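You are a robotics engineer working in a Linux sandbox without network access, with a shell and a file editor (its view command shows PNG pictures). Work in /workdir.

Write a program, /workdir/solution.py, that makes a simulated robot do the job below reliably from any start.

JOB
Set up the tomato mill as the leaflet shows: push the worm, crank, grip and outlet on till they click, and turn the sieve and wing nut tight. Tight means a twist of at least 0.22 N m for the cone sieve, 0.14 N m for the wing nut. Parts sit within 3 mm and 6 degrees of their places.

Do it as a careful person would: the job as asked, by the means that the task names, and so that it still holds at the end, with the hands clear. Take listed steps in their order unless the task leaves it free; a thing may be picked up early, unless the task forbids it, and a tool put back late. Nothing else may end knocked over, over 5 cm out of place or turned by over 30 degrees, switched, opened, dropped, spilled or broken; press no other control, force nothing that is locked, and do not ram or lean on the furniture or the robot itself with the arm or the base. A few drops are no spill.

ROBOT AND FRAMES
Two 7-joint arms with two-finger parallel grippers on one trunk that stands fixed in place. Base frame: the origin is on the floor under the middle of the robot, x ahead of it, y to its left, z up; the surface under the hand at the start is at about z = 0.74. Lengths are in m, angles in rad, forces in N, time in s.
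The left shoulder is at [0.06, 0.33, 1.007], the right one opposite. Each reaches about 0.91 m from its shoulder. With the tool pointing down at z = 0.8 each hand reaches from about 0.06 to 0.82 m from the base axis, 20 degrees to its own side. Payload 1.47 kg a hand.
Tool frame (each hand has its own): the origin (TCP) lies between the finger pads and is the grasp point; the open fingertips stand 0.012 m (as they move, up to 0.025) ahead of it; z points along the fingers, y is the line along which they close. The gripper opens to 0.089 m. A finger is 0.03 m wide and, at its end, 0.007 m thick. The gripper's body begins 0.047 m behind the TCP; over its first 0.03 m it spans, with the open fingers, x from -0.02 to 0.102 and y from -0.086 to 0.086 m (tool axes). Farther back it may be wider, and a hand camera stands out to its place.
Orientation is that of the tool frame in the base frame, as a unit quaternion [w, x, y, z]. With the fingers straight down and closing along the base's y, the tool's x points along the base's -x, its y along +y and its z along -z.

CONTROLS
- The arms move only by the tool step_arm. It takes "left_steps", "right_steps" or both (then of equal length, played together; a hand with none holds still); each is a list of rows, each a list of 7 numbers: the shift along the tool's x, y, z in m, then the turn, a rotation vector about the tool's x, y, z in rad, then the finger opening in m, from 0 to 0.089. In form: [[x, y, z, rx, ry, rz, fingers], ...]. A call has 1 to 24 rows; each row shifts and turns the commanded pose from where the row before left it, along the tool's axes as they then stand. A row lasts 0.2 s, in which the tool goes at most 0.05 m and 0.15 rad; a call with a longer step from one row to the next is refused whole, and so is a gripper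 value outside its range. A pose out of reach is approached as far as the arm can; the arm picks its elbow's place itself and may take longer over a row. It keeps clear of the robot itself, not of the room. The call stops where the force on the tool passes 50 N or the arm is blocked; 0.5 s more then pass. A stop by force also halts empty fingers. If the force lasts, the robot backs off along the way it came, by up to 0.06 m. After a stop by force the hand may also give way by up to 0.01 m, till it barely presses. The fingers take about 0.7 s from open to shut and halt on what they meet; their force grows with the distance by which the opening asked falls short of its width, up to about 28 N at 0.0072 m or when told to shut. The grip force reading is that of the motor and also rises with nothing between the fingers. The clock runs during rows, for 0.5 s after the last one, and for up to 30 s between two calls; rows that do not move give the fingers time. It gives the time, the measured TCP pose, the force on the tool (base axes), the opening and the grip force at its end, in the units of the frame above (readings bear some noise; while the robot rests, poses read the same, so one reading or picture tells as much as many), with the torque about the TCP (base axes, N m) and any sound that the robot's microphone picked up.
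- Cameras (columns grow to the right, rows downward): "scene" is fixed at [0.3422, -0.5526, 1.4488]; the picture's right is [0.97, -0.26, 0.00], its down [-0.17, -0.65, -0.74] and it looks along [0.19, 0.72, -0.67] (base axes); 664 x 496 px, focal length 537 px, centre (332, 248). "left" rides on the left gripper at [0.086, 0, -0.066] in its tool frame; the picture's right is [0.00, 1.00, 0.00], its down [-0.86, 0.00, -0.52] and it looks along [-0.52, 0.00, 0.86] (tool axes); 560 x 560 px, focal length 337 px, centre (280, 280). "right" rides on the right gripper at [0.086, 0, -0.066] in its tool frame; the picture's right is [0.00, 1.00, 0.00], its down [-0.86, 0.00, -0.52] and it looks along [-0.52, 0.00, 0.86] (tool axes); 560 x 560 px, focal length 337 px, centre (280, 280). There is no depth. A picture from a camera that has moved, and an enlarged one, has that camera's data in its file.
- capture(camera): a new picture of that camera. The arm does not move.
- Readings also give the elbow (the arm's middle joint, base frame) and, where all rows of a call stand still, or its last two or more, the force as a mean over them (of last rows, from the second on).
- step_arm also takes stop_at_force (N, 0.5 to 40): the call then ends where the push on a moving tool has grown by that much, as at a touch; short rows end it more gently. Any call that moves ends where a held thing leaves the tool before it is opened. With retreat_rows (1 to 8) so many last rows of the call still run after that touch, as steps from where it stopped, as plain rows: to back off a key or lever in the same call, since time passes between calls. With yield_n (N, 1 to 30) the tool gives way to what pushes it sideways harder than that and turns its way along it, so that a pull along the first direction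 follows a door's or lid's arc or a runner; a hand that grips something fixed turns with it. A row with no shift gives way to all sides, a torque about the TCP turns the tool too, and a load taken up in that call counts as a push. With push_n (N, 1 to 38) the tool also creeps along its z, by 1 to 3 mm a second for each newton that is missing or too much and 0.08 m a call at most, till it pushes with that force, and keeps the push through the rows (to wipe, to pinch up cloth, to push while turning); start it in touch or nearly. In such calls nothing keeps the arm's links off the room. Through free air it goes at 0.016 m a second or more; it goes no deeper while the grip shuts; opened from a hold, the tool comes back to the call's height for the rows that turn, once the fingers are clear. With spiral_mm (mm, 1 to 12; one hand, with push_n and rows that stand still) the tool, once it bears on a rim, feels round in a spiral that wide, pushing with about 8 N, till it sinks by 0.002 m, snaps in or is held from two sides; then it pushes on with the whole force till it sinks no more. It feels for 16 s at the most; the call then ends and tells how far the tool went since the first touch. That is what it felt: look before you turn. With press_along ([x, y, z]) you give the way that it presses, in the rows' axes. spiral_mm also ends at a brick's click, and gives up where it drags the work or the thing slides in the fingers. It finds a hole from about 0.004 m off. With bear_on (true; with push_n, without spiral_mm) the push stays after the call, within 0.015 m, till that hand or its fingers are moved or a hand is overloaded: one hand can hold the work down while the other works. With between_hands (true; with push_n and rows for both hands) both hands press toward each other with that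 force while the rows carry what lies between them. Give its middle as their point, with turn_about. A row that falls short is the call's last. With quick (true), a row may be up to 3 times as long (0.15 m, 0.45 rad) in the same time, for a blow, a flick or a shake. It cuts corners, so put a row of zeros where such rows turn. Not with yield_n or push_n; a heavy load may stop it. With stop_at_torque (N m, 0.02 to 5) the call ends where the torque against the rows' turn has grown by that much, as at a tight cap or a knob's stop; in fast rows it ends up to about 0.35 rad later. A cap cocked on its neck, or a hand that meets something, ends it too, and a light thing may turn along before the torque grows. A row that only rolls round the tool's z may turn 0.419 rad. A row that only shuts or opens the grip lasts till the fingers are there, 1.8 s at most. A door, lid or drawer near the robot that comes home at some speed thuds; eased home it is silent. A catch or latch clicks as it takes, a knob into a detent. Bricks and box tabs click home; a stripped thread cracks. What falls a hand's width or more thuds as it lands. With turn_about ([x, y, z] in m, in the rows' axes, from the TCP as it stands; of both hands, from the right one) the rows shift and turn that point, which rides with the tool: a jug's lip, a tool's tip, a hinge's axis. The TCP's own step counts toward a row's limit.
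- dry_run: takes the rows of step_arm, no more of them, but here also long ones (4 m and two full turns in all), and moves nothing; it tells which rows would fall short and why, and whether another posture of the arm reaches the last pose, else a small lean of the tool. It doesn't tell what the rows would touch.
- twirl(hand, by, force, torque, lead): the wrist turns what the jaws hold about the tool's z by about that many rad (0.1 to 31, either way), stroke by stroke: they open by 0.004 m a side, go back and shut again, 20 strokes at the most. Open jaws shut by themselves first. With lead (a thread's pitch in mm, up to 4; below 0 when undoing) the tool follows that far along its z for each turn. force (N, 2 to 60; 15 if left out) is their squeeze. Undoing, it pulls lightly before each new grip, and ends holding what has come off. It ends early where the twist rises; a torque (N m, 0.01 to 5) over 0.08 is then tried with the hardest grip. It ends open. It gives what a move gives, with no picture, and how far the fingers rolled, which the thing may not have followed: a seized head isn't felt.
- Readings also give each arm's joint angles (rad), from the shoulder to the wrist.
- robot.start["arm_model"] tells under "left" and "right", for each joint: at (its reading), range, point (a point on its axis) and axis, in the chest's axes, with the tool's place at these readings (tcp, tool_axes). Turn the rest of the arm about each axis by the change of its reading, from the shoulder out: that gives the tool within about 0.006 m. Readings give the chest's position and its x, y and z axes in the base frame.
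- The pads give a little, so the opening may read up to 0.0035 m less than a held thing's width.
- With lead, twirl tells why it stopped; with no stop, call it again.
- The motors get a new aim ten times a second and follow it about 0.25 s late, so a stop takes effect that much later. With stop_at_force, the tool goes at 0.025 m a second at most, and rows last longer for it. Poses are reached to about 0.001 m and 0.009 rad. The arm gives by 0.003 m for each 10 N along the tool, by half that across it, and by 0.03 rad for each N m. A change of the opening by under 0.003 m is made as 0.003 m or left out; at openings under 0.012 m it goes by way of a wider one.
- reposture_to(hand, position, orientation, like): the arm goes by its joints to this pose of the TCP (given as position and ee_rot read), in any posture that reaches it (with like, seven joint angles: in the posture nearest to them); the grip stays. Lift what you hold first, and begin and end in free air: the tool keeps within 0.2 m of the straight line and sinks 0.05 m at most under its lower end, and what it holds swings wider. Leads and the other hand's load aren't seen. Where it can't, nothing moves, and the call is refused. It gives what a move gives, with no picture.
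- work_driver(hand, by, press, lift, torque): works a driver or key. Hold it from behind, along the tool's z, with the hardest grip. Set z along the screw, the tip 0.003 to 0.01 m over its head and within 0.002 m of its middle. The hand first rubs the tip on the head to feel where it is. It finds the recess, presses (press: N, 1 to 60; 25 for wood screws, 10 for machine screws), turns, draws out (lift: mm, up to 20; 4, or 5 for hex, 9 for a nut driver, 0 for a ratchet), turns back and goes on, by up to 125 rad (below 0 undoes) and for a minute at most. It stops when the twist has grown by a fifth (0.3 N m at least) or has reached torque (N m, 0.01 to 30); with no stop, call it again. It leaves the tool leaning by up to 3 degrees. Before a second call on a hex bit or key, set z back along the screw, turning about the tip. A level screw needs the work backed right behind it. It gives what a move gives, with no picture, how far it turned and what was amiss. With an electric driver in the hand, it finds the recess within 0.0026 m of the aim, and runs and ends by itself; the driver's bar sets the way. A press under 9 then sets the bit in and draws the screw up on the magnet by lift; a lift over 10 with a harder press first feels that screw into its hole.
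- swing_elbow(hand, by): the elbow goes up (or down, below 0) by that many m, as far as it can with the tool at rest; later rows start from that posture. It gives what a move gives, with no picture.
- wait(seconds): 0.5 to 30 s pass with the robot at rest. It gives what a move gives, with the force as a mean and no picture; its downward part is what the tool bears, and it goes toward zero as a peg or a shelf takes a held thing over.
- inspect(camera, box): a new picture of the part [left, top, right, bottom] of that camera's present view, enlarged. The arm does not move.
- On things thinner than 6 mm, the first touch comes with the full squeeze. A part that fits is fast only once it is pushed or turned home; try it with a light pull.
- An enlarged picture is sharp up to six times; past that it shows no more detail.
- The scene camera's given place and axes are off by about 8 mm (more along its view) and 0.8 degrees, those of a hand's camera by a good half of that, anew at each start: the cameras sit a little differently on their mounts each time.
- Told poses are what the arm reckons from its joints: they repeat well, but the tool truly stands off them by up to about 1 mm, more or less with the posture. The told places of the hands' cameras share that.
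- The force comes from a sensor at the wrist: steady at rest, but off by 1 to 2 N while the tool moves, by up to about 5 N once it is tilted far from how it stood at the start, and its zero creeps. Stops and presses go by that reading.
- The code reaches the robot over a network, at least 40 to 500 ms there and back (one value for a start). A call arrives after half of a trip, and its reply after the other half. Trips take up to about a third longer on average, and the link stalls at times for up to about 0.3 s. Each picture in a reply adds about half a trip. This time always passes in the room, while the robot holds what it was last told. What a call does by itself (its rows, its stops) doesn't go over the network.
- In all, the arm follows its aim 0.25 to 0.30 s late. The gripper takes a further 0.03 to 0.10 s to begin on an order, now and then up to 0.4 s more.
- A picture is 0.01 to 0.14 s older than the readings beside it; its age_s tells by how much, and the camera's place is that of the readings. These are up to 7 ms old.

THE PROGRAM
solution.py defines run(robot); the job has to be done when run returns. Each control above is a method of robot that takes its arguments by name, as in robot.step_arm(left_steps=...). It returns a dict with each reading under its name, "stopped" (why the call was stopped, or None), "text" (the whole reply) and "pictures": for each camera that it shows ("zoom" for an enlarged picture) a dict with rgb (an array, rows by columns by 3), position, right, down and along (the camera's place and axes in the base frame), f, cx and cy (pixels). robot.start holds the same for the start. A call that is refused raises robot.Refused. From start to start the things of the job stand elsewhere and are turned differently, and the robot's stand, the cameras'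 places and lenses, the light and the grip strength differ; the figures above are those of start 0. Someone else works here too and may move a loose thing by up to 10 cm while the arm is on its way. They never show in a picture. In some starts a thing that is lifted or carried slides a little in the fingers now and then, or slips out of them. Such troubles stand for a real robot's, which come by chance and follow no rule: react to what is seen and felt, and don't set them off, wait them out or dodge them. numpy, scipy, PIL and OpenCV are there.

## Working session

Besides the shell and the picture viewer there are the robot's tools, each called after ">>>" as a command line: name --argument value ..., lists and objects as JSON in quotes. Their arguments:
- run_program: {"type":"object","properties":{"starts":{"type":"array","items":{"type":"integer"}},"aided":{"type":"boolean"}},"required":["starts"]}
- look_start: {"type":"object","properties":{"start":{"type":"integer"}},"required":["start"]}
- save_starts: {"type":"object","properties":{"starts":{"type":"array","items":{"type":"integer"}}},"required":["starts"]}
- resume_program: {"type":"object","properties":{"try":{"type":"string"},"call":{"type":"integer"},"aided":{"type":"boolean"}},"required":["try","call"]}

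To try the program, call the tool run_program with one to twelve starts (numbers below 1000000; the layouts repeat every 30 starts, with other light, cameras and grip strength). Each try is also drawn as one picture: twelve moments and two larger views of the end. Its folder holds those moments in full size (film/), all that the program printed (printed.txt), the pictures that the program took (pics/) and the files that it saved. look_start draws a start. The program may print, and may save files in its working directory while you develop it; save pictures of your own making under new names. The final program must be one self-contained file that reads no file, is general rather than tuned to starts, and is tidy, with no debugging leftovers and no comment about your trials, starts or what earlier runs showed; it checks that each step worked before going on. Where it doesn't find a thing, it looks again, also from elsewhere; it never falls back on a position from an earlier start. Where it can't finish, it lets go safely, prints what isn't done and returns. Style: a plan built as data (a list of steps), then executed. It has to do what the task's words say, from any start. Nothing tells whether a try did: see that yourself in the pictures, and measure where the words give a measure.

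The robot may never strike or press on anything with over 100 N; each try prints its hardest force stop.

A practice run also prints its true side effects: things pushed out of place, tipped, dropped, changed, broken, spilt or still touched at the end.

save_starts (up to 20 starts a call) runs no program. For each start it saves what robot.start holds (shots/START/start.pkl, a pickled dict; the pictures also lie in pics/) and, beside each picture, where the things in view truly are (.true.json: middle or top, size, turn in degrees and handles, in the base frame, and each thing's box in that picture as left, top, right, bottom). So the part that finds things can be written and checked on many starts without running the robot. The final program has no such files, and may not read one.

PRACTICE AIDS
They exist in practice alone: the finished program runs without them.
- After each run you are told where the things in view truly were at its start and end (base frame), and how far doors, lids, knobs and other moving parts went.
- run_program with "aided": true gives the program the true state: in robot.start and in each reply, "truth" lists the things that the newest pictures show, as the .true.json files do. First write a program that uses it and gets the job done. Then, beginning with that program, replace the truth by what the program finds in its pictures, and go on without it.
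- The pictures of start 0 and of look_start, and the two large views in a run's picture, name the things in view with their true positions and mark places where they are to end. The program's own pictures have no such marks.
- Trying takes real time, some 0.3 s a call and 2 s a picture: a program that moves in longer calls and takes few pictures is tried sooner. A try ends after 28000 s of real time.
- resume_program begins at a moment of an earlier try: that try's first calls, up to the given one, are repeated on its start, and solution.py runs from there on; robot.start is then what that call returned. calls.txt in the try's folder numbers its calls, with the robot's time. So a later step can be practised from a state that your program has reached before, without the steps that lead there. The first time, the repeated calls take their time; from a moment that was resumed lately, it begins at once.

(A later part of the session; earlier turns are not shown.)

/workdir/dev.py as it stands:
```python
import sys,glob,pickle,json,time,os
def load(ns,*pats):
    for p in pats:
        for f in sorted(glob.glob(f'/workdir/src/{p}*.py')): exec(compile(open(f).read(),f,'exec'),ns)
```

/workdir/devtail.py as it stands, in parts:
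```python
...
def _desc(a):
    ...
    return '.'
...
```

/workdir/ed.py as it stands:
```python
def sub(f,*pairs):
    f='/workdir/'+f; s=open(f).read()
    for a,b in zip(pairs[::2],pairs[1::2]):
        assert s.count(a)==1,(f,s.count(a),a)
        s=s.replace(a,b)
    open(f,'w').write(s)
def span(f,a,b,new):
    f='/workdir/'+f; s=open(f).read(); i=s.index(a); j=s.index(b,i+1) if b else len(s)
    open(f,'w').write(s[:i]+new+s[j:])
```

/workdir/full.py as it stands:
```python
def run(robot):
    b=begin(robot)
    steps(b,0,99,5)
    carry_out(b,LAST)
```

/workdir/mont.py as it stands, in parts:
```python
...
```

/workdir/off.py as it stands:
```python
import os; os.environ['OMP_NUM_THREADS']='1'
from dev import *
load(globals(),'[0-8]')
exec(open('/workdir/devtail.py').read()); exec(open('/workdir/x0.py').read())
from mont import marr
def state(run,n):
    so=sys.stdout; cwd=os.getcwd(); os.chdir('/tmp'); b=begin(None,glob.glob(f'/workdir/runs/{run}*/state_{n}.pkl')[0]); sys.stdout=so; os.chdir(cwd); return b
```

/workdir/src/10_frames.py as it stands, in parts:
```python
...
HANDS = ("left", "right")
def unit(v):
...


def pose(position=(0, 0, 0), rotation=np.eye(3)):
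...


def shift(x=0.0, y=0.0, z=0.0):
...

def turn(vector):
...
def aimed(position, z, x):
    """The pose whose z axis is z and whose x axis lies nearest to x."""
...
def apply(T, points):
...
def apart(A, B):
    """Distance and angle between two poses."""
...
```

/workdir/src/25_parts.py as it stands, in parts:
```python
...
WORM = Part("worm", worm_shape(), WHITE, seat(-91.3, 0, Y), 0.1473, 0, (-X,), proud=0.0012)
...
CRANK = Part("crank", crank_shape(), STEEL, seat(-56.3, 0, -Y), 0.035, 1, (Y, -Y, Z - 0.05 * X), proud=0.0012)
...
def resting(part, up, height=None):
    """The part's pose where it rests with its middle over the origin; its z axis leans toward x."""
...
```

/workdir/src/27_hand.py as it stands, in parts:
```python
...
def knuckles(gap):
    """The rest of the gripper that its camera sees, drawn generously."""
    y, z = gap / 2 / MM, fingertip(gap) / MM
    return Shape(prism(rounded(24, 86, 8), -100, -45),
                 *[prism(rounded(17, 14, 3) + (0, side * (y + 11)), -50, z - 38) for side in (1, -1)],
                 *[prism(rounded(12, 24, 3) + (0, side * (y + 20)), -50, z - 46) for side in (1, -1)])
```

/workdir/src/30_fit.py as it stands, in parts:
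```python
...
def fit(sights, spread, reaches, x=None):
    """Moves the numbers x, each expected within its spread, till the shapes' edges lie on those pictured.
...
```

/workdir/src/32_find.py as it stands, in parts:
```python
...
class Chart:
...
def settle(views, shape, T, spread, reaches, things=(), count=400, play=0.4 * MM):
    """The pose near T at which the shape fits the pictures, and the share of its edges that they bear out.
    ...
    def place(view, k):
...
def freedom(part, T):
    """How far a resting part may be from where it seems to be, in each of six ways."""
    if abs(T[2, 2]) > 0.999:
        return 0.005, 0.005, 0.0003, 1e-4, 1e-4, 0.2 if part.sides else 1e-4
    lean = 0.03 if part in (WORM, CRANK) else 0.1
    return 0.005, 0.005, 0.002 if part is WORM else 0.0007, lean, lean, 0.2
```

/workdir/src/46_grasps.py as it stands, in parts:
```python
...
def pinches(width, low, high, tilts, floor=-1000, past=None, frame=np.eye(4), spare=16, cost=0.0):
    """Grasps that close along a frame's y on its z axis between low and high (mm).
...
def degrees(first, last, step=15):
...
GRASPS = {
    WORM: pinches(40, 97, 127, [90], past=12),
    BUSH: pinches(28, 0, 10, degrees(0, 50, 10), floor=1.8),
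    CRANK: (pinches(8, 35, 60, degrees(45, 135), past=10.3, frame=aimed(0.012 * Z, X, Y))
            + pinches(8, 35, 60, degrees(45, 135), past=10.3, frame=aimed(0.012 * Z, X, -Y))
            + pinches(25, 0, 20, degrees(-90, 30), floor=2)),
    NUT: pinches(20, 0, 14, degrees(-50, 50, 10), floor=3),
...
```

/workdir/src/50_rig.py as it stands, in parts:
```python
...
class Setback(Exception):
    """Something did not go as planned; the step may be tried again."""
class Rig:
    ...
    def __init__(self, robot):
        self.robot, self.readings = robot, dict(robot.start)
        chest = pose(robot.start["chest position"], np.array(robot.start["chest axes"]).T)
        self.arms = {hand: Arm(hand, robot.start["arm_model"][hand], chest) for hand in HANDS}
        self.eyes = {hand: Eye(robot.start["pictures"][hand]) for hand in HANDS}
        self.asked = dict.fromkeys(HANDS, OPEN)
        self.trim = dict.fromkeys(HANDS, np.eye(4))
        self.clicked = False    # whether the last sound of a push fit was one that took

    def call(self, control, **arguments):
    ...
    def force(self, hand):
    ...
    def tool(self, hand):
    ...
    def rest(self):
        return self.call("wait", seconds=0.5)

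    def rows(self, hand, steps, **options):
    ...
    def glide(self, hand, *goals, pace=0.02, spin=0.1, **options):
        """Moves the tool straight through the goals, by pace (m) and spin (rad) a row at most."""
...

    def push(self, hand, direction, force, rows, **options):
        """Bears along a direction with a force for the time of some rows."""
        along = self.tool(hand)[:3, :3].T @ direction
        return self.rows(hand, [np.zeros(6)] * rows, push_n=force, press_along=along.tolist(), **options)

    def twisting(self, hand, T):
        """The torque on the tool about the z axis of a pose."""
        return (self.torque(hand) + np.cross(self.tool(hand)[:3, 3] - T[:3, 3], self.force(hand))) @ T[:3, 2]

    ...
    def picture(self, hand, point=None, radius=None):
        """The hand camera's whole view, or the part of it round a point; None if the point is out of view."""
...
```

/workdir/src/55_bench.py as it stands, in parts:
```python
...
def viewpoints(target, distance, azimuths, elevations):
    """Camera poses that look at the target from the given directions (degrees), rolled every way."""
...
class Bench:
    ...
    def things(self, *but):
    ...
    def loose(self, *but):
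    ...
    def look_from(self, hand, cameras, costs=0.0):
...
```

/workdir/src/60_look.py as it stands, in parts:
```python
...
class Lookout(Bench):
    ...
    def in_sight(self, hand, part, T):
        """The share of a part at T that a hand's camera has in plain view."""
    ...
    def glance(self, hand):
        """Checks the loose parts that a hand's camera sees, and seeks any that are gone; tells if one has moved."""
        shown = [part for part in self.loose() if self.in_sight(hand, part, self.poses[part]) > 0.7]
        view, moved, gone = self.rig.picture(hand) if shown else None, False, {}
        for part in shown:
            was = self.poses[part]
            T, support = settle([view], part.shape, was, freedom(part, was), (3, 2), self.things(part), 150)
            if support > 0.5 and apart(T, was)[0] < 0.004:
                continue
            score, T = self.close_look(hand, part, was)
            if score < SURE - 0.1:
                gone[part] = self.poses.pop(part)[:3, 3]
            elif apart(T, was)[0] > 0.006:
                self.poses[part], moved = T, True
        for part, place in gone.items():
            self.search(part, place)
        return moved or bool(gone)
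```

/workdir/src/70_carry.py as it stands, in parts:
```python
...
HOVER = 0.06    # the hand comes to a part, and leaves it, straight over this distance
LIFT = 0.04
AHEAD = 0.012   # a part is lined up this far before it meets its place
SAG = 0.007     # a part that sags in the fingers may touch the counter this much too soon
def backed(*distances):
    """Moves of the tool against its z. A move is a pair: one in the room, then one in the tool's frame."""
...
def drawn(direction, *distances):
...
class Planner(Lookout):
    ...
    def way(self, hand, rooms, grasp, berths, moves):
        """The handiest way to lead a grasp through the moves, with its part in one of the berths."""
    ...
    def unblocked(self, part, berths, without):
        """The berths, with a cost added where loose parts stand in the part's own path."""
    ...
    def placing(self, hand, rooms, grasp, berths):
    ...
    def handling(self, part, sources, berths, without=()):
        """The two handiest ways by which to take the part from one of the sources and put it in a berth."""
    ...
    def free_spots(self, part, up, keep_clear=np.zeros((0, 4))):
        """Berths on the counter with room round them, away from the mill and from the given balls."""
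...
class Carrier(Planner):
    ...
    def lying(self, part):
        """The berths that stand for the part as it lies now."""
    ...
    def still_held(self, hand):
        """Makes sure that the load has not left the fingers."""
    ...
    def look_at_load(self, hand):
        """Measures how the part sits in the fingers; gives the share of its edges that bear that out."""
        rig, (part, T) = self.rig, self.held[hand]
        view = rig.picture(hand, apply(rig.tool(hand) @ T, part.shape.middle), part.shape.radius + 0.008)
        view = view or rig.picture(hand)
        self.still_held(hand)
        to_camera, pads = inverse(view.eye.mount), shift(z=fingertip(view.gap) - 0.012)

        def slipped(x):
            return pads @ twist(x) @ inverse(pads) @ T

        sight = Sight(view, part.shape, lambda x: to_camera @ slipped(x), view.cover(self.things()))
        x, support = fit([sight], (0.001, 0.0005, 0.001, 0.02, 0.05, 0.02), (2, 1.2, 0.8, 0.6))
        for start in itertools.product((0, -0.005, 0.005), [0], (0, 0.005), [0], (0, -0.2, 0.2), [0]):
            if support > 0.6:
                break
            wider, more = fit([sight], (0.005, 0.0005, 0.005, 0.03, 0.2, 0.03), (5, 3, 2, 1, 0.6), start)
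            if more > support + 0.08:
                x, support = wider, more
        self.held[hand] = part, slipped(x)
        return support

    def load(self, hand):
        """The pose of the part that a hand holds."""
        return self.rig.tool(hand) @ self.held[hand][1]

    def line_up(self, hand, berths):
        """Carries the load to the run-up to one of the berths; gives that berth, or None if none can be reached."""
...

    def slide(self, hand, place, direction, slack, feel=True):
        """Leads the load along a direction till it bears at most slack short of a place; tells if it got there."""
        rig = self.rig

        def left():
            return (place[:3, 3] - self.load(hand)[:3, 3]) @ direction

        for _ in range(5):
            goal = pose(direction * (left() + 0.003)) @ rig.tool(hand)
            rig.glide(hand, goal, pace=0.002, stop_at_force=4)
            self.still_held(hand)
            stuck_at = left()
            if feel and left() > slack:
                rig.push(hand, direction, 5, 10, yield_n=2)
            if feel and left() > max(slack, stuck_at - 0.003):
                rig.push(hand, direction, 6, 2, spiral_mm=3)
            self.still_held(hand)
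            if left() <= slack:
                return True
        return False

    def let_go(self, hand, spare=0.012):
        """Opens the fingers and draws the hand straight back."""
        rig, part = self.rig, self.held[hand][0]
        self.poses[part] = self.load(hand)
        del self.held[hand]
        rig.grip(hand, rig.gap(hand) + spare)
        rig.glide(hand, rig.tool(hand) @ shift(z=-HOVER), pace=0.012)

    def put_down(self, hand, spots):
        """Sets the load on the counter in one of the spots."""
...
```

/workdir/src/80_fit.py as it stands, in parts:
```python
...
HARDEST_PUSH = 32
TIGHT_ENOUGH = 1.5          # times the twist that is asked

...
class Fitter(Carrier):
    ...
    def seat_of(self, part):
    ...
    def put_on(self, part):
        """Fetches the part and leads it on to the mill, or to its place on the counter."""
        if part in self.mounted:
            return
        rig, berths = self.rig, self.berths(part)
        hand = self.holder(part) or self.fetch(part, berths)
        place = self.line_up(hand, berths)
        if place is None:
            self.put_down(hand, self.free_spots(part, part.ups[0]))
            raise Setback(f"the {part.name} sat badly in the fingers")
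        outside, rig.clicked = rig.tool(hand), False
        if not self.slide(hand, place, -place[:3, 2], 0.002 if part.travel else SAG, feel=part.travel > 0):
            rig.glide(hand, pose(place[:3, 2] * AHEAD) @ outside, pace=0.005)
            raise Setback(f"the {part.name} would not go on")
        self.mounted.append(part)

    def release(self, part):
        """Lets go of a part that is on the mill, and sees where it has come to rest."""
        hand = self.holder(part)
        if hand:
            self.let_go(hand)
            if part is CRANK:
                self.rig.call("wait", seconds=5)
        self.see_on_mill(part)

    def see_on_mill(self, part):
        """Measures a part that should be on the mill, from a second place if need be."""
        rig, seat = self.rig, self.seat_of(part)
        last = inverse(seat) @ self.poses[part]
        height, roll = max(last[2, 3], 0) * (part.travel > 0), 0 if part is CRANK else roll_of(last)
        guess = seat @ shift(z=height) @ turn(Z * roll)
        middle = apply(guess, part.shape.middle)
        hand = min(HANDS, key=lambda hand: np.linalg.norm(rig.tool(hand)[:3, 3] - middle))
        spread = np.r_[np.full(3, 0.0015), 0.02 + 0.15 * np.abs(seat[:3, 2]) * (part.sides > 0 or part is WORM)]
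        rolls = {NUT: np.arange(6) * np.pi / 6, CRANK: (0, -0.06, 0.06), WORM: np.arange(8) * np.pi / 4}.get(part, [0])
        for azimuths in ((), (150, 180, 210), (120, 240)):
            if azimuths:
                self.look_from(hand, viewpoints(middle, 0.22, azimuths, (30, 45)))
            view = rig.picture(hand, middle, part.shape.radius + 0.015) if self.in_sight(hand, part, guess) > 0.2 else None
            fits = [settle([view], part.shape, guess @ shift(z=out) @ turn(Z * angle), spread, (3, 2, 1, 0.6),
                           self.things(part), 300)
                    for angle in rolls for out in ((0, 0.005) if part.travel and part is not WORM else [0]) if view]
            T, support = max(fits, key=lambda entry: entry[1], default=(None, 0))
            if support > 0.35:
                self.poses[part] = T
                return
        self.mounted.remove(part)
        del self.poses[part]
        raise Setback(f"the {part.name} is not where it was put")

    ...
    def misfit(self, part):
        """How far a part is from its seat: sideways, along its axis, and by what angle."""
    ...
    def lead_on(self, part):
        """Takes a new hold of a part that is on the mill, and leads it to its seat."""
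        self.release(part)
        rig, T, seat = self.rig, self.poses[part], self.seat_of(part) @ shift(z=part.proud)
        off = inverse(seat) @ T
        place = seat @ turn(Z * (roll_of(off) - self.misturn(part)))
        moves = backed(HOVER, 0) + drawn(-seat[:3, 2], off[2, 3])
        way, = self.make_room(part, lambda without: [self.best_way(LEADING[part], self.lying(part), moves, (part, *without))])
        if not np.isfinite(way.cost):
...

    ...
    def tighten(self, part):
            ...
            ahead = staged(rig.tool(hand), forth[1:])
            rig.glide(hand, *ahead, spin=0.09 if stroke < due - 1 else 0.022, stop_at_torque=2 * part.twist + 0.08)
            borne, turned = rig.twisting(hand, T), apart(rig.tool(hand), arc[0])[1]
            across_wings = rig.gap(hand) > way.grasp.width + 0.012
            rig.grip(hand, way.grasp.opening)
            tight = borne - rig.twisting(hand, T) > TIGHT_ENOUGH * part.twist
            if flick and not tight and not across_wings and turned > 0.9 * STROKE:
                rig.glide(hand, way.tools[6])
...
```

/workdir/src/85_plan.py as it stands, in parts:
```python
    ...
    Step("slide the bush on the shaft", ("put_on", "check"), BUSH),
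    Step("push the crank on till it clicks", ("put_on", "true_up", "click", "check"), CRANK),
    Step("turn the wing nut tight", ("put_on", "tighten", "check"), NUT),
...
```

```bash
cd /workdir && ./lg 048_start1 220 | sed -n '/bush done/,$p' | head -30; cat > t10.py <<'E'
from off import *
b=state('048_start1',121)
for p,T in b.poses.items(): print(p.name,np.round((apply(T,p.shape.middle)-ORG)*1000),p in b.mounted)
T=b.poses[CRANK]; print(np.round(T,2),ORG)
berths=b.unblocked(CRANK,b.berths(CRANK),(CRANK,)); print(berths.costs)
for without in ((CRANK,),(CRANK,*b.loose())):
  for hand in HANDS:
    rooms=b.rooms(hand,without)
    print(hand)
    out=[]
    for k,g in enumerate(GRASPS[CRANK]):
        put=b.placing(hand,rooms,g,b.unblocked(CRANK,b.berths(CRANK),without))
        take=b.way(hand,rooms,g,b.lying(CRANK),backed(HOVER,HOVER/2,0)+drawn(Z,LIFT))
        out.append('%d:%.1f/%.1f'%(k,take.cost,put.cost))
    print(' '.join(out))
E
time python t10.py
```

```text
[121] SNAPSHOT bush done real 365s cpu 67s
[121] ===== push the crank on till it clicks
[121] > put_on (crank)
[121] > set_aside (crank . .)
[121] < handling (crank . . ()) (Way(2.15 left w8 tilt90 at [-175. -205. -118.] z [ 0. -0. -1.]) Way(0.41 left w8 tilt90 at [ 0. -57. 0.] z [-0. -0. -1.])) cpu 6.9
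[121] < handling (crank . . ()) (Way(2.17 left w8 tilt90 at [-124. -116. -118.] z [-0.22 -0.13 -0.97]) Way(0.30 left w8 tilt90 at [ 0. -57. 0.] z [ 0.26 0. -0.97])) cpu 9.2
[121] < handling (crank . . ()) (Way(1.95 right w25 tilt30 at [-190. -137. -129.] z [ 0.4 -0.23 -0.89]) Way(0.15 right w25 tilt30 at [ 0. -57. 0.] z [-0. 0.87 -0.5 ])) cpu 4.2
[121] < set_aside (crank . .) False cpu 37.5
push the crank on till it clicks: no hand can bring the crank to its place
[121] SNAPSHOT setback real 410s cpu 112s
[121] > put_on (crank)
[121] > set_aside (crank . .)
[121] < handling (crank . . ()) (Way(2.15 left w8 tilt90 at [-175. -205. -118.] z [ 0. -0. -1.]) Way(0.41 left w8 tilt90 at [ 0. -57. 0.] z [-0. -0. -1.])) cpu 6.6
[121] < handling (crank . . ()) (Way(2.17 left w8 tilt90 at [-124. -116. -118.] z [-0.22 -0.13 -0.97]) Way(0.30 left w8 tilt90 at [ 0. -57. 0.] z [ 0.26 0. -0.97])) cpu 9.1
[121] < handling (crank . . ()) (Way(1.95 right w25 tilt30 at [-190. -137. -129.] z [ 0.4 -0.23 -0.89]) Way(0.15 right w25 tilt30 at [ 0. -57. 0.] z [-0. 0.87 -0.5 ])) cpu 5.6
[121] < set_aside (crank . .) False cpu 43.0
push the crank on till it clicks: no hand can bring the crank to its place
[121] SNAPSHOT setback real 460s cpu 162s
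[121] > put_on (crank)
[121] > set_aside (crank . .)
[121] < handling (crank . . ()) (Way(2.15 left w8 tilt90 at [-175. -205. -118.] z [ 0. -0. -1.]) Way(0.41 left w8 tilt90 at [ 0. -57. 0.] z [-0. -0. -1.])) cpu 6.2
[121] < handling (crank . . ()) (Way(2.17 left w8 tilt90 at [-124. -116. -118.] z [-0.22 -0.13 -0.97]) Way(0.30 left w8 tilt90 at [ 0. -57. 0.] z [ 0.26 0. -0.97])) cpu 10.0
[121] < handling (crank . . ()) (Way(1.95 right w25 tilt30 at [-190. -137. -129.] z [ 0.4 -0.23 -0.89]) Way(0.15 right w25 tilt30 at [ 0. -57. 0.] z [-0. 0.87 -0.5 ])) cpu 6.0
[121] < set_aside (crank . .) False cpu 40.7
push the crank on till it clicks: no hand can bring the crank to its place
[121] SNAPSHOT setback real 509s cpu 211s
[121] > put_on (crank)
[121] > set_aside (crank . .)
[121] < handling (crank . . ()) (Way(2.15 left w8 tilt90 at [-175. -205. -118.] z [ 0. -0. -1.]) Way(0.41 left w8 tilt90 at [ 0. -57. 0.] z [-0. -0. -1.])) cpu 6.3
[121] < handling (crank . . ()) (Way(2.17 left w8 tilt90 at [-124. -116. -118.] z [-0.22 -0.13 -0.97]) Way(0.30 left w8 tilt90 at [ 0. -57. 0.] z [ 0.26 0. -0.97])) cpu 10.0
hopper [-154.  375.  -93.] False
outlet [ 121.  135. -111.] False
cup [-142.  -14. -108.] False
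pusher [-120.   65.  -74.] False
grip [ 119.   50. -102.] False
sieve [ 38. 274. -75.] False
dish [  71.  405. -112.] False
crank [-104. -151. -117.] False
wing nut [-255.  -82. -118.] False
worm [-0. 25. -0.] True
bush [  0. -51.   0.] True
[[ 0.83 -0.02  0.56  0.44]
 [ 0.56  0.09 -0.82  0.11]
 [-0.03  1.    0.08  0.75]
 [ 0.    0.    0.    1.  ]] [0.6  0.27 0.87]
[0.31 0.26 0.21 0.16 0.1  0.05 0.   0.05 0.1  0.16 0.21 0.26 0.31]
left
0:inf/inf 1:inf/inf 2:inf/inf 3:inf/inf 4:inf/2.2 5:inf/2.7 6:inf/0.4 7:inf/0.7 8:inf/0.4 9:inf/0.6 10:inf/0.4 11:inf/0.7 12:inf/inf 13:inf/inf 14:inf/0.9 15:inf/0.8 16:inf/0.8 17:inf/0.7 18:inf/0.6 19:inf/0.4 20:inf/0.6 21:inf/0.3 22:inf/0.6 23:inf/0.3 24:inf/0.6 25:inf/0.3 26:inf/1.0 27:inf/0.7 28:inf/0.1 29:inf/0.2 30:inf/0.1 31:inf/0.2 32:inf/0.2 33:inf/0.2 34:inf/0.3 35:inf/inf 36:inf/0.9 37:inf/inf 38:inf/inf 39:inf/inf 40:inf/inf 41:inf/inf 42:inf/inf 43:inf/inf 44:inf/inf 45:inf/inf
right
0:inf/inf 1:inf/inf 2:inf/inf 3:inf/inf 4:inf/inf 5:inf/inf 6:inf/inf 7:inf/inf 8:inf/inf 9:inf/inf 10:inf/inf 11:inf/inf 12:inf/inf 13:inf/inf 14:inf/0.5 15:inf/0.6 16:inf/0.5 17:inf/0.5 18:inf/0.4 19:inf/0.5 20:inf/0.4 21:inf/0.4 22:inf/0.3 23:inf/0.4 24:inf/0.4 25:inf/0.5 26:inf/0.7 27:inf/0.7 28:inf/0.4 29:inf/0.6 30:inf/0.2 31:inf/0.4 32:inf/0.2 33:inf/0.3 34:inf/0.1 35:inf/inf 36:inf/0.1 37:inf/inf 38:inf/inf 39:inf/inf 40:inf/inf 41:inf/inf 42:inf/inf 43:inf/inf 44:inf/inf 45:inf/inf
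left
0:inf/inf 1:inf/inf 2:inf/inf 3:inf/inf 4:inf/2.2 5:inf/2.7 6:inf/0.4 7:inf/0.7 8:inf/0.4 9:inf/0.6 10:inf/0.4 11:inf/0.7 12:inf/inf 13:inf/inf 14:inf/0.9 15:inf/0.8 16:inf/0.8 17:inf/0.7 18:inf/0.6 19:inf/0.4 20:inf/0.6 21:inf/0.3 22:inf/0.6 23:inf/0.3 24:inf/0.6 25:inf/0.3 26:inf/1.0 27:inf/0.7 28:inf/0.1 29:inf/0.2 30:inf/0.1 31:inf/0.2 32:inf/0.2 33:inf/0.2 34:inf/0.3 35:inf/inf 36:inf/0.9 37:inf/inf 38:inf/inf 39:inf/inf 40:inf/inf 41:inf/inf 42:inf/inf 43:inf/inf 44:inf/inf 45:inf/inf
right
0:inf/inf 1:inf/inf 2:inf/inf 3:inf/inf 4:inf/inf 5:inf/inf 6:inf/inf 7:inf/inf 8:inf/inf 9:inf/inf 10:inf/inf 11:inf/inf 12:inf/inf 13:inf/inf 14:inf/0.5 15:inf/0.6 16:inf/0.5 17:inf/0.5 18:inf/0.4 19:inf/0.5 20:inf/0.4 21:inf/0.4 22:inf/0.3 23:inf/0.4 24:inf/0.4 25:inf/0.5 26:inf/0.7 27:inf/0.7 28:inf/0.4 29:inf/0.6 30:inf/0.2 31:inf/0.4 32:inf/0.2 33:inf/0.3 34:inf/0.1 35:inf/inf 36:inf/0.1 37:inf/inf 38:inf/inf 39:inf/inf 40:inf/inf 41:inf/inf 42:inf/inf 43:inf/inf 44:inf/inf 45:inf/inf
real	0m15.641s
user	0m14.142s
sys	0m1.368s
```

```bash
cd /workdir && ./lg 048_start2 170 | sed -n '/> tighten (wing/,/wing nut done/p' | grep -E "twist|stop_at_torque|tighten|tight" | sed -e 's/p=\[[^]]*\]//' | head -48 | cut -c1-150
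```

```text
[234] > tighten (wing nut)
 251 t=440.9 r {stop_at_torque: 0.36000000000000004}  F=[1.2 1.9 1.4] M=[-0.03 -0.03 -0.02] g=19.5/28.4 
[251] twist 0.019
[252] twist 0.011
 258 t=454.5 r {stop_at_torque: 0.36000000000000004}  F=[4.3 2.9 2.5] M=[-0.03 -0.07 0.05] g=19.5/27.4 
[258] twist 0.037
[259] twist 0.001
 265 t=470.0 r {stop_at_torque: 0.36000000000000004}  F=[ 5.6 1.6 -3.3] M=[-0.16 -0.05 0.02] g=19.5/28.2 
[265] twist 0.015
[266] twist 0.001
 272 t=484.3 r {stop_at_torque: 0.36000000000000004}  F=[1.3 0.8 0.8] M=[-0.04 -0.05 -0.03] g=19.5/27.4 
[272] twist 0.040
[273] twist -0.000
 279 t=497.4 r {stop_at_torque: 0.36000000000000004}  F=[-0.1 0.3 3.1] M=[ 0.02 -0.02 -0.02] g=19.5/27.9 
[279] twist 0.020
[280] twist 0.011
 286 t=514.5 r {stop_at_torque: 0.36000000000000004}  F=[-1.9 -0.1 -0.4] M=[-0.01 0. 0.02] g=19.5/27.6 
 287 t=519.9 r {stop_at_torque: 0.36000000000000004}  F=[-3.2 0.6 -1.6] M=[-0.07 0.01 -0.01] g=19.5/27.4 
[287] twist 0.015
[288] twist 0.001
 294 t=538.1 r {stop_at_torque: 0.36000000000000004}  F=[3. 1.9 2.7] M=[-0.11 -0.25 -0.01] g=19.5/27.9 
 295 t=539.4 r {stop_at_torque: 0.36000000000000004}  F=[1. 0.6 1.9] M=[-0.05 -0.23 -0.03] g=20.0/27.8 STOP | stopped in row 4 (right hand): the tor
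[295] twist 0.218
[296] twist 0.011
 299 t=550.9 r {stop_at_torque: 0.36000000000000004}  F=[-1.1 1.2 -6.4] M=[-0.2 -0.4 0.03] g=19.5/27.7 
 300 t=552.3 r {stop_at_torque: 0.36000000000000004}  F=[-3.9 -1.1 -4.5] M=[-0.15 -0.27 0.04] g=20.5/28.0 STOP | stopped in row 4 (right hand): the 
[300] twist 0.310
[301] twist 0.000
 304 t=565.3 r {stop_at_torque: 0.36000000000000004}  F=[ 0.4 1.1 -0.8] M=[-0.06 0.02 -0.05] g=19.5/28.1 STOP | stopped in row 24 (right hand): the 
[304] twist -0.019
[305] twist 0.011
 308 t=578.4 r {stop_at_torque: 0.36000000000000004}  F=[-1.3 1. -4. ] M=[-0.18 -0.19 0.01] g=19.5/27.9 
 309 t=579.7 r {stop_at_torque: 0.36000000000000004}  F=[-2.1 0.1 -2.3] M=[-0.07 -0.14 -0.01] g=20.0/28.0 STOP | stopped in row 3 (right hand): the 
[309] twist 0.163
[310] twist -0.022
 313 t=591.7 r {stop_at_torque: 0.36000000000000004}  F=[-1.1 -0.9 -2.9] M=[-0.11 -0.02 -0.03] g=19.5/28.0 STOP | stopped in row 24 (right hand): th
[313] twist 0.038
[314] twist -0.031
 317 t=603.0 r {stop_at_torque: 0.36000000000000004}  F=[ 0. 1. -5.9] M=[-0.23 -0.37 -0.04] g=19.5/27.9 
 318 t=604.3 r {stop_at_torque: 0.36000000000000004}  F=[-2.7 -1.3 -3.7] M=[-0.12 -0.24 -0.06] g=20.0/27.7 STOP | stopped in row 4 (right hand): the
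[318] twist 0.270
[319] twist -0.010
 322 t=616.9 r {stop_at_torque: 0.36000000000000004}  F=[-0.2 0.2 -0.2] M=[-0.05 0. -0.01] g=19.5/27.7 STOP | stopped in row 24 (right hand): the to
[322] twist 0.002
[323] twist -0.021
 326 t=628.0 r {stop_at_torque: 0.36000000000000004}  F=[-1.3 0.9 -3.6] M=[-0.21 -0.24 0.03] g=19.5/27.6 
 327 t=629.4 r {stop_at_torque: 0.36000000000000004}  F=[-3. -0.3 -2.2] M=[-0.1 -0.24 0.03] g=20.0/28.2 STOP | stopped in row 4 (right hand): the to
[327] twist 0.269
```

```bash
cd /workdir && ./lg 048_start2 200 | sed -n '/===== turn the sieve/,$p' | sed -n '/> line_up/,$p' | head -42 | cut -c1-200
```

```text
[399] > line_up (left .)
 400 t=751.9 reposture_to l p=[-87.38 242.15 12.57] F=[ 0.7 -0.8 -1. ] M=[ 0.13 0.13 -0.03] g=44.5/27.8 dq 0.01 
 401 t=753.4 reposture_to l p=[-13.02 244.68 48.16] F=[ 0.7 -0.9 -1.4] M=[0.01 0.1 0.01] g=44.5/27.2 dq 0.01 
 402 t=754.4 reposture_to l p=[ -1.31 209.54 8.69] F=[ 0.2 -0.8 -1.1] M=[0.05 0.06 0.05] g=44.5/28.1 dq 0.01 
 403 t=755.5 wait l p=[ -1.61 208.74 7.69] F=[ 0.3 -0.9 -0.9] M=[0.08 0.08 0.04] g=44.5/27.7 
[404] load sieve 0.7112610372448911 change in tool [ 0.04 0.12 0.14 -0.08 -0.01 -0.11] middle [ 0.52 206.96 0.21]
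[404] TRUTH cone sieve [ 0.33 205.6 0.53] yaw 180.0 tilt 90 {}
 405 t=756.7 l p=[ -2.35 202.61 7.33] F=[ 0.5 -1.1 -1.1] M=[0.06 0.1 0.04] g=44.5/27.9 
[405] < line_up (left .) . cpu 0.6
[405] > slide (left . . .)
 406 t=762.2 l {stop_at_force: 4} p=[ -2.17 155.01 6.97] F=[ 0. -0.5 -1. ] M=[0.03 0.06 0.06] g=44.5/27.4 
 407 t=767.9 l {stop_at_force: 4} p=[ -2.09 107.61 7.41] F=[ 0.9 -2.1 -1.7] M=[0.07 0.1 0.04] g=44.5/28.0 STOP | stopped in row 24 (left hand): dF
[407] < slide (left . . .) True cpu 0.0
[407] > tighten (sieve)
 408 t=768.9 l p=[ -1.79 111.41 7.21] F=[ 0.2 -0.8 -0.1] M=[0.03 0.06 0.06] g=56.5/0.2 
 409 t=770.8 l p=[-14. 150.46 51.07] F=[ 0.4 -0.8 -0.2] M=[0.04 0.09 0.04] g=56.5/0.1 
[410] on mill sieve 0.72 140 [-0.3 0.4 7.46] tilt 1.4 roll -105.1 middle [ -0.05 109.55 -0.99]
[410] TRUTH cone sieve [ -0.67 108.6 -1.47] yaw -180.0 tilt 91 {}
[410] < best_way ((. . . . . .) . ((. .) (. .) (. .) (. .) (. .) (. .)) (siev Way(0.15 left w59 tilt60 at [ 0. 49. -0.] z [ 0.11 -0.5 -0.86]) cpu 0.7
 411 t=773.4 reposture_to l p=[-66.22 215.7 69.96] F=[ 0.7 -1. 0.1] M=[0.08 0.14 0. ] g=56.5/0.0 dq 0.01 
 412 t=774.8 reposture_to l p=[ -8.11 101.55 62.53] F=[ 0.4 -1.1 -0.1] M=[0.1 0.1 0.03] g=56.5/0.1 dq 0.05 
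 413 t=776.0 wait l p=[ -8.11 102.05 62.63] F=[ 0.5 -0.8 -0.1] M=[0.07 0.11 0.02] g=56.5/0.0 
 414 t=777.0 l p=[ -8.11 102.05 62.63] F=[ 0.5 -0.9 -0.1] M=[0.08 0.11 0.01] g=71.5/0.0 
 415 t=777.9 l p=[-6.92 95.52 51.54] F=[ 0.3 -0.7 -0.1] M=[0.06 0.07 0.03] g=71.5/0.0 
 416 t=780.5 l {stop_at_force: 5} p=[-1.29 71.73 10.28] F=[ 0.3 -0.7 0.1] M=[0.07 0.08 0.03] g=71.5/0.0 
 417 t=782.1 l p=[-1.59 72.33 10.58] F=[ 0.3 -0.8 0.2] M=[0.11 0.09 0.03] g=59.2/27.8 
 418 t=785.2 l {stop_at_torque: 0.52} p=[-9.79 72.43 4.29] F=[-0.1 -0.7 -0.2] M=[-0.03 0.03 0.12] g=59.2/27.5 
[418] twist 0.028
 419 t=786.2 l p=[-9.69 72.33 4.29] F=[ 0.4 -0.7 -0.2] M=[-0.01 0.02 0.1 ] g=71.5/0.1 
[419] twist 0.020
 420 t=788.5 l p=[-0.79 71.43 10.38] F=[ 0.2 -1.2 -0.2] M=[0.12 0.06 0.06] g=71.5/0.1 
 421 t=790.3 l p=[-0.89 71.43 10.08] F=[ 0.4 -0.8 -0.1] M=[0.1 0.08 0.02] g=59.2/27.6 
 422 t=793.4 l {stop_at_torque: 0.52} p=[-9.4 71.83 3.99] F=[-0.3 -1.1 -0.3] M=[0.01 0.02 0.15] g=59.2/27.8 
[422] twist 0.016
 423 t=794.5 l p=[-9.39 71.93 4.79] F=[ 0.4 -0.8 -0.3] M=[-0.02 0.01 0.11] g=71.5/0.1 
[423] twist 0.009
 424 t=796.7 l p=[-1.29 71.94 11.18] F=[ 0.2 -0.8 -0.1] M=[0.05 0.06 0.04] g=71.5/0.0 
 425 t=798.3 l p=[-1.39 71.73 9.88] F=[ 0.2 -0.6 -0.3] M=[0.04 0.08 0.03] g=58.7/27.8 
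 426 t=803.8 l {stop_at_torque: 0.52} p=[-6.09 71.83 8.29] F=[ 0.2 -0.5 -0.2] M=[0.06 0.04 0.08] g=58.7/27.8 
 427 t=809.3 l {stop_at_torque: 0.52} p=[-9.09 71.93 4.29] F=[ 0.3 -0.5 -0.1] M=[-0.04 0.03 0.09] g=58.7/27.5 
[427] twist 0.030
 428 t=810.8 l p=[-8.89 72.03 4.49] F=[ 0.3 -0.6 0. ] M=[-0.01 0.03 0.09] g=71.5/0.0 
```

```bash
cd /workdir && ./lg 048_start3 230 | sed -n '/===== push the crank/,$p' | sed -n '/> pick (crank/,$p' | grep -v "reposture\|wait\|close_look" | head -40 | sed -e 's/M=\[[^]]*\]//' | cut -c1-230; ls runs/048_start3/*crank*
```

```text
[174] > pick (crank Way(0.50 left w8 tilt90 at [-243. -16. -115.] z [ 0.02 0.08 -1. ]))
 177 t=289.8 l p=[-199.25 282.22 274.18] F=[-0.3 0.3 -0.3]  g=24.1/0.0 
[181] < glance (left) False cpu 0.1
[183] < glance (right) False cpu 0.4
 184 t=295.3 l p=[-198.91 -38.21 -55.5 ] F=[-0.1 0.5 -0.3]  g=24.1/0.1 
 185 t=297.9 l {stop_at_force: 5} p=[-199.08 -38.14 -102.8 ] F=[-0.1 0.5 -0.5]  g=24.1/0.1 
 186 t=299.1 l p=[-199.28 -38.04 -103. ] F=[ 0. 0.6 -0.2]  g=8.1/27.5 
 187 t=300.9 l p=[-199.31 -38.31 -61.9 ] F=[-0.1 0.4 -1.9]  g=8.1/27.4 
[188] load crank 0.6328243780844223 change in tool [ 0.37 0.01 0.27 0.29 -0.86 0.48] middle [-204.25 -50.01 -75.95]
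[188] TRUTH mill crank [-205. -49.98 -76.42] yaw -11.0 tilt 91 {}
[188] > line_up (left .)
[192] load crank 0.6470579799236559 change in tool [-1.32 0.05 14.01 0.45 9.99 0.09] middle [ 45.68 -129.3 -13.78]
[192] TRUTH mill crank [ 44. -128.98 -5.42] yaw 0.0 tilt 90 {}
[196] load crank 0.7407667824936993 change in tool [ 0.06 -0.09 -0.07 0.3 0.05 0.21] middle [ 45.09 -128.09 0.26]
[196] TRUTH mill crank [ 45. -127.98 8.58] yaw 1.0 tilt 89 {}
 197 t=313.3 l p=[ 50.79 -108.84 28.93] F=[ 0.1 0.4 -1.4]  g=8.1/27.6 
[197] < line_up (left .) . cpu 1.1
[197] > slide (left . . .)
 198 t=315.2 l {stop_at_force: 4} p=[ 50.59 -102.44 28.84] F=[ 0. -0.1 -0.3]  g=8.1/28.1 STOP | stopped in row 6 (left hand): dF
 199 t=317.8 l {push_n: 5, yield_n: 2} p=[ 49.67 -86.14 29.66] F=[ 1.1 -3.9 -0.8]  g=8.1/27.7 
 200 t=319.2 l {stop_at_force: 4} p=[ 49.67 -86.24 29.66] F=[ 0.4 -1.8 -0.7]  g=8.1/27.6 STOP | stopped in row 4 (left hand): dF
 201 t=321.8 l {push_n: 5, yield_n: 2} p=[ 49.77 -85.64 29.76] F=[-0.6 -4.3 -0.8]  g=8.1/27.9 
 202 t=327.6 l {push_n: 6, spiral_mm: 3} p=[ 53.45 -69.04 32.69] F=[ 0.3 -1.5 -1.9]  g=8.1/28.0 STOP | the left tool went since the first touch: [0.0036, 0.0166, 0.0029] | stopped in row 2 (left hand): it sank a
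[202] < slide (left . . .) True cpu 0.0
[202] > true_up (crank)
 203 t=328.7 l p=[ 53.75 -68.64 32.79] F=[-0.2 0.3 0. ]  g=20.4/0.1 | heard: thud
 204 t=330.5 l p=[ 62.13 -68.82 91.99] F=[-0.3 0.4 -0.2]  g=20.4/0.1 
[212] on mill crank 0.12 201 [0. 0. 0.] tilt 0.0 roll -0.0 middle [ -0.04 -81.3 -45. ]
[212] TRUTH mill crank [ 2. -106.98 -117.42] yaw 24.0 tilt 91 {}
push the crank on till it clicks: the crank is not where it was put
[212] SNAPSHOT setback real 586s cpu 101s
[212] > search (crank)
[218] > put_on (crank)
[218] > set_aside (crank . .)
[218] < handling (crank . . ()) (Way(1.87 left w8 tilt90 at [-161. -101. -117.] z [ 0.22 0.13 -0.97]) Way(0.39 left w8 tilt90 at [ -0. -57. -0.] z [ 0. 0. -1.])) cpu 5.1
[218] < handling (crank . . ()) (Way(1.81 right w8 tilt90 at [ -66. -126. -117.] z [-0.13 0.22 -0.97]) Way(0.27 right w8 tilt90 at [ -0. -57. -0.] z [ 0.26 -0. -0.97])) cpu 7.5
[218] < handling (crank . . ()) (Way(1.66 right w25 tilt30 at [-150. -77. -129.] z [ 0.4 -0.23 -0.89]) Way(0.15 right w25 tilt30 at [ -0. -57. -0.] z [ 0. 0.87 -0.5 ])) cpu 4.3
[218] < set_aside (crank . .) False cpu 33.1
push the crank on till it clicks: no hand can bring the crank to its place
[218] SNAPSHOT setback real 645s cpu 145s
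runs/048_start3/038_look_crank.jpg
runs/048_start3/053_look_crank.jpg
runs/048_start3/158_look_crank.jpg
runs/048_start3/180_look_crank.jpg
runs/048_start3/188_load_crank.jpg
runs/048_start3/192_load_crank.jpg
runs/048_start3/196_load_crank.jpg
runs/048_start3/212_on_crank.jpg
runs/048_start3/218_look_crank.jpg
```

```bash
cd /workdir && cat > p1.py <<'E'
from ed import *
sub('src/32_find.py',"lean = 0.03 if part in (WORM, CRANK) else 0.1","lean = {WORM: 0.03, CRANK: 0.002}.get(part, 0.05)")
sub('src/27_hand.py',"side * (y + 11)), -50","side * (y + 13)), -50")
sub('src/46_grasps.py','''    CRANK: (pinches(8, 35, 60, degrees(45, 135), past=10.3, frame=aimed(0.012 * Z, X, Y))
            + pinches(8, 35, 60, degrees(45, 135), past=10.3, frame=aimed(0.012 * Z, X, -Y))
            + pinches(25, 0, 20, degrees(-90, 30), floor=2)),''',
'''    CRANK: [grasp for side in (Y, -Y) for camera, cost in ((1, 0.0), (0, 1.5))     # the camera should see the hub
            for grasp in pinches(8, 35, 60, degrees(45, 135), past=10, frame=aimed(0.012 * Z, X, side),
                                 cost=cost)[camera::2]] + pinches(25, 0, 20, degrees(-90, 30), floor=2),''')
span('src/70_carry.py',"        x, support = fit([sight], (0.001, 0.0005","        self.held[hand] = part, slipped(x)",
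'''        x, support = fit([sight], (0.001, 0.0005, 0.001, 0.02, 0.05, 0.02), (2, 1.2, 0.8, 0.6))
        down = unit(-rig.tool(hand)[2, :3] * (1, 0, 1))
        starts = [np.r_[down * slip, 0, 0, 0] for slip in (0.004, 0.008)]
        starts += list(itertools.product((0, -0.005, 0.005), [0], (0, 0.005), [0], (0, -0.2, 0.2), [0]))
        best = support
        for number, start in enumerate(starts):
            if number > 1 and best > 0.58:
                break
            wider, more = fit([sight], (0.006, 0.0005, 0.006, 0.02, 0.04 if number < 2 else 0.2, 0.02),
                              (5, 3, 2, 1, 0.6)[number < 2:], start)
            if more - 0.06 - 0.3 * abs(wider[4]) > best:
                x, support, best = wider, more, more - 0.06 - 0.3 * abs(wider[4])
''')
span('src/70_carry.py',"    def slide(self","    def let_go",
'''    def slide(self, hand, place, direction, slack, feel=True):
        """Leads the load along a direction till it bears at most slack short of a place; tells if it got there."""
        rig = self.rig

        def left():
            return (place[:3, 3] - self.load(hand)[:3, 3]) @ direction

        def astray():
            return np.linalg.norm(np.cross(place[:3, 3] - self.load(hand)[:3, 3], direction)) > 0.0042

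        for _ in range(5):
            rig.glide(hand, pose(direction * (left() + 0.001)) @ rig.tool(hand), pace=0.002, stop_at_force=4)
            self.still_held(hand)
            stuck_at = left()
            rig.push(hand, direction, *((5, 8) if feel else (2.5, 5)), yield_n=2 if feel else 6)
            if feel and left() > max(slack, stuck_at - 0.003):
                rig.push(hand, direction, 6, 2, spiral_mm=3)
            self.still_held(hand)
            if left() <= slack or astray():
                break
        return -0.004 < left() <= slack and not astray()

''')
E
python p1.py && cat > t10.py <<'E'
from off import *
for run,n in (('048_start1',121),('048_start3',218)):
    b=state(run,n)
    T=b.poses[CRANK]; m=apply(T,CRANK.shape.middle); R=resting(CRANK,Y*np.sign(T[2,1])); yaw=np.arctan2(T[1,0],T[0,0])-np.arctan2(R[1,0],R[0,0])
    b.poses[CRANK]=shift(*m[:2])@turn(Z*yaw)@R; print(apart(T,b.poses[CRANK]))
    print(_desc(b.handling(CRANK,b.lying(CRANK),b.berths(CRANK))))
E
python t10.py; ./lg 048_start2 200 | grep -B1 -A1 "push_n" | sed -e 's/M=\[[^]]*\]//' | cut -c1-150 | head -40
```

```text
(np.float64(0.0001649392942140527), np.float64(0.09085606921180168))
[ 81] > click (worm)
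 82 t=162.5 l {push_n: 8, yield_n: 2} p=[-1.38 78.99 10.93] F=[-1.1 8. -1.1]  g=38.5/28.3 
 83 t=164.6 l {push_n: 12, yield_n: 2} p=[-1.48 78.89 10.93] F=[-2.1 12.2 -0.7]  g=38.5/28.2 
 84 t=166.6 l {push_n: 16, yield_n: 2} p=[-1.78 78.49 10.93] F=[-0.4 15.6 -1. ]  g=38.5/27.9 
 85 t=168.7 l {push_n: 20, yield_n: 2} p=[-1.48 77.69 11.13] F=[-1.1 20.4 0.3]  g=38.5/27.8 | heard: snap
 86 t=171.5 l {push_n: 1, yield_n: 2} p=[-1.58 77.99 10.73] F=[ 0. 1.4 -1.1]  g=38.5/27.5 
 87 t=172.6 l p=[-1.18 77.19 11.13] F=[ 0. -0.4 -0.3]  g=50.5/0.0 
--
 139 t=262.6 r {stop_at_force: 4} p=[ -0.33 -80.91 2.63] F=[-0.4 0.9 -1.6]  g=27.2/27.8 STOP | stopped in row 24 (right hand): dF
 140 t=265.3 r {push_n: 5, yield_n: 2} p=[ -0.22 -75.91 2.52] F=[-3.3 -6.8 -0.4]  g=27.2/27.8 
[140] < slide (right . . .) True cpu 0.0
--
 179 t=328.8 l {stop_at_force: 5} p=[ -3.33 -99.65 15.03] F=[ 0.3 -1.4 -0.1]  g=11.2/0.0 STOP | stopped in row 13 (left hand): dF
 180 t=330.9 l {push_n: 8, yield_n: 2} p=[ -3.43 -99.45 15.13] F=[ 0.1 -7.6 -0.2]  g=11.2/0.0 
 181 t=332.9 l {push_n: 12, yield_n: 2} p=[ -3.83 -98.85 15.93] F=[ 1.8 -11.6 -0.9]  g=11.2/0.1 
 182 t=335.0 l {push_n: 16, yield_n: 2} p=[ -3.93 -98.15 16.23] F=[ 1.2 -15.7 -0.5]  g=11.2/0.0 
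 183 t=337.1 l {push_n: 20, yield_n: 2} p=[ -4.13 -97.25 17.13] F=[ 1.2 -18.8 0. ]  g=11.2/0.1 
 184 t=339.1 l {push_n: 24, yield_n: 2} p=[ -4.33 -95.25 18.42] F=[ 0.7 -23. 0.6]  g=11.2/0.3 | heard: snap
 185 t=341.8 l {push_n: 1, yield_n: 2} p=[ -3.53 -95.75 16.12] F=[-0.1 -1.8 0.2]  g=11.5/0.3 
 186 t=343.5 l p=[ -2.72 -124.05 15.66] F=[-0.1 -0.4 -0.5]  g=11.5/0.2 
--
[379] > click (grip)
 380 t=721.2 l {push_n: 8, yield_n: 2} p=[ -15.82 -119.29 -78.19] F=[-0.9 -8.4 0.4]  g=24.8/28.4 
 381 t=723.3 l {push_n: 12, yield_n: 2} p=[ -15.92 -118.89 -77.79] F=[ 0.8 -12.3 -0.9]  g=24.8/28.1 
 382 t=725.4 l {push_n: 16, yield_n: 2} p=[ -16.12 -118.79 -77.79] F=[ 2.7 -16.6 -2.3]  g=24.8/28.1 
 383 t=727.4 l {push_n: 20, yield_n: 2} p=[ -16.32 -117.79 -78.09] F=[ 0.6 -19.3 -1.2]  g=24.8/27.9 | heard: snap
 384 t=730.1 l {push_n: 1, yield_n: 2} p=[ -15.52 -117.99 -78.39] F=[-0.2 -1.2 2.2]  g=24.8/28.1 
 385 t=731.2 l p=[ -15.51 -117.89 -79.59] F=[ 0.1 -0.8 -0.1]  g=36.5/0.1 Traceback (most recent call last):
  File "/workdir/t10.py", line 6, in <module>
    print(_desc(b.handling(CRANK,b.lying(CRANK),b.berths(CRANK))))
          ^^^^^
NameError: name '_desc' is not defined
```

```bash
cd /workdir && sed -i 's/^from off import \*/from off import *; from off import _desc/' t10.py && python t10.py; cat > p2.py <<'E'
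from ed import *
sub('src/50_rig.py','''        return self.call("wait", seconds=0.5)
''','''        """Lets the arms come to rest in free air, and notes what their sensors read there."""
        self.call("wait", seconds=0.5)
        self.idle = {hand: self.force(hand) for hand in HANDS}
''','''        self.clicked = False    #''','''        self.idle = dict.fromkeys(HANDS, np.zeros(3))
        self.clicked = False    #''')
span('src/50_rig.py',"    def push(self","    def twisting",'''    def bearing(self, hand, direction, force):
        """The options with which rows bear along a direction with a force."""
        return dict(push_n=float(np.clip(force - self.idle[hand] @ direction, 1, 38)),
                    press_along=(direction @ self.tool(hand)[:3, :3]).tolist())

    def push(self, hand, direction, force, rows, **options):
        return self.rows(hand, [np.zeros(6)] * rows, **self.bearing(hand, direction, force), **options)

''')
span('src/80_fit.py',"        place = self.line_up(hand, berths)","    def release",'''        for _ in range(2):
            place = self.line_up(hand, berths)
            if place is None:
                break
            outside, outward, rig.clicked = rig.tool(hand), place[:3, 2], False
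            if self.slide(hand, place, -outward, 0.002 if part.travel else SAG, feel=part.travel > 0):
                self.mounted.append(part)
                return
            depth = (outside - rig.tool(hand))[:3, 3] @ outward
            rig.glide(hand, pose(outward * (depth + AHEAD)) @ rig.tool(hand), pace=0.004, yield_n=3)
        self.put_down(hand, self.free_spots(part, part.ups[0]))
        raise Setback(f"the {part.name} would not go on as it sat in the fingers")

''')
span('src/80_fit.py',"        for azimuths in ((), (150, 180, 210)","        self.mounted.remove(part)\n        del",'''        slides = [(0, 0.005), np.arange(0.01, part.travel, 0.005)] if part.travel and part is not WORM else [[0]]
        plain, best = (0.42 if part is WORM else 0.52), (0, None)
        for azimuths in ((), (150, 180, 210), (120, 240)):
            if azimuths:
                self.look_from(hand, viewpoints(middle, 0.22, azimuths, (30, 45)))
            view = self.in_sight(hand, part, guess) > 0.2 and rig.picture(hand, middle, part.shape.radius + 0.015)
            for outs in slides * bool(view):
                for out, angle in itertools.product(outs, rolls):
                    T, support = settle([view], part.shape, guess @ shift(z=out) @ turn(Z * angle), spread,
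                                        (3, 2, 1, 0.6), self.things(part), 900 if part is WORM else 300)
                    doubt = min(15 * apart(T, guess)[0], 0.06)
                    best = max(best, (support - doubt, T), key=lambda entry: entry[0])
                if best[0] > plain:
                    self.poses[part] = best[1]
                    return
        if best[0] > plain - 0.13:
            self.poses[part] = best[1]
            return
''')
sub('src/80_fit.py','''        self.release(part)
        rig, seat = self.rig, self.seat_of(part)
        T = seat @ shift(z=part.proud / 2)''','''        self.release(part)
        if self.misfit(part)[1] > part.proud + 0.003:
            self.lead_on(part)
            self.release(part)
        rig, seat = self.rig, self.seat_of(part)
        T = seat @ shift(z=part.proud / 2)''',
'''            rig.glide(hand, *ahead, spin=0.09 if stroke < due - 1 else 0.022, stop_at_torque=2 * part.twist + 0.08)
''','''            stopped = rig.glide(hand, *ahead, spin=0.09 if stroke < due - 1 else 0.022,
                                stop_at_torque=2 * part.twist + 0.08, **rig.bearing(hand, -T[:3, 2], 3))["stopped"]
''','''            tight = borne - rig.twisting(hand, T) > TIGHT_ENOUGH * part.twist
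''','''            tight = borne - rig.twisting(hand, T) > TIGHT_ENOUGH * part.twist or "torque" in str(stopped)
''',"TIGHT_ENOUGH = 1.5 ","TIGHT_ENOUGH = 1.4 ")
sub('src/60_look.py',"if support > 0.5 and apart(T, was)[0] < 0.004:","if support > 0.45 and apart(T, was)[0] < 0.007:",
"elif apart(T, was)[0] > 0.006:","elif apart(T, was)[0] > 0.012:")
sub('src/85_plan.py','("put_on", "true_up", "click", "check"), CRANK','("put_on", "lead_on", "click", "check"), CRANK')
E
python p2.py && ./mk.sh "x0.py full.py"; grep -h -m2 "stopped in row.*torque" runs/048_start2/log.txt | cut -c150-500
```

```text
(np.float64(0.0001649392942140527), np.float64(0.09085606921180168))
[121] < handling (crank . .) (Way(0.57 left w8 tilt90 at [-156. -156. -118.] z [-0. -0. -1.]) Way(0.66 left w8 tilt90 at [  0. -57.   0.] z [-0. -0. -1.])) cpu 2.9
(Way(0.57 left w8 tilt90 at [-156. -156. -118.] z [-0. -0. -1.]) Way(0.66 left w8 tilt90 at [  0. -57.   0.] z [-0. -0. -1.]))
(np.float64(0.003075804427612285), np.float64(0.12446057743820145))
[218] < handling (crank . .) (Way(1.26 left w8 tilt90 at [ -43. -100. -117.] z [ 0.46  0.19 -0.87]) Way(1.20 left w8 tilt90 at [ -0. -57.  -0.] z [ 0.  0. -1.])) cpu 3.0
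(Way(1.26 left w8 tilt90 at [ -43. -100. -117.] z [ 0.46  0.19 -0.87]) Way(1.20 left w8 tilt90 at [ -0. -57.  -0.] z [ 0.  0. -1.]))
P right joints allow a turn about the tool's z of: [5.585, -2.443] | stopped in row 4 (right hand): the torque grew by the amount asked; the commanded pose is now the measured one
STOP right joints allow a turn about the tool's z of: [5.585, -2.443] | stopped in row 4 (right hand): the torque grew by the amount asked; the commanded pose is now the measured one
```

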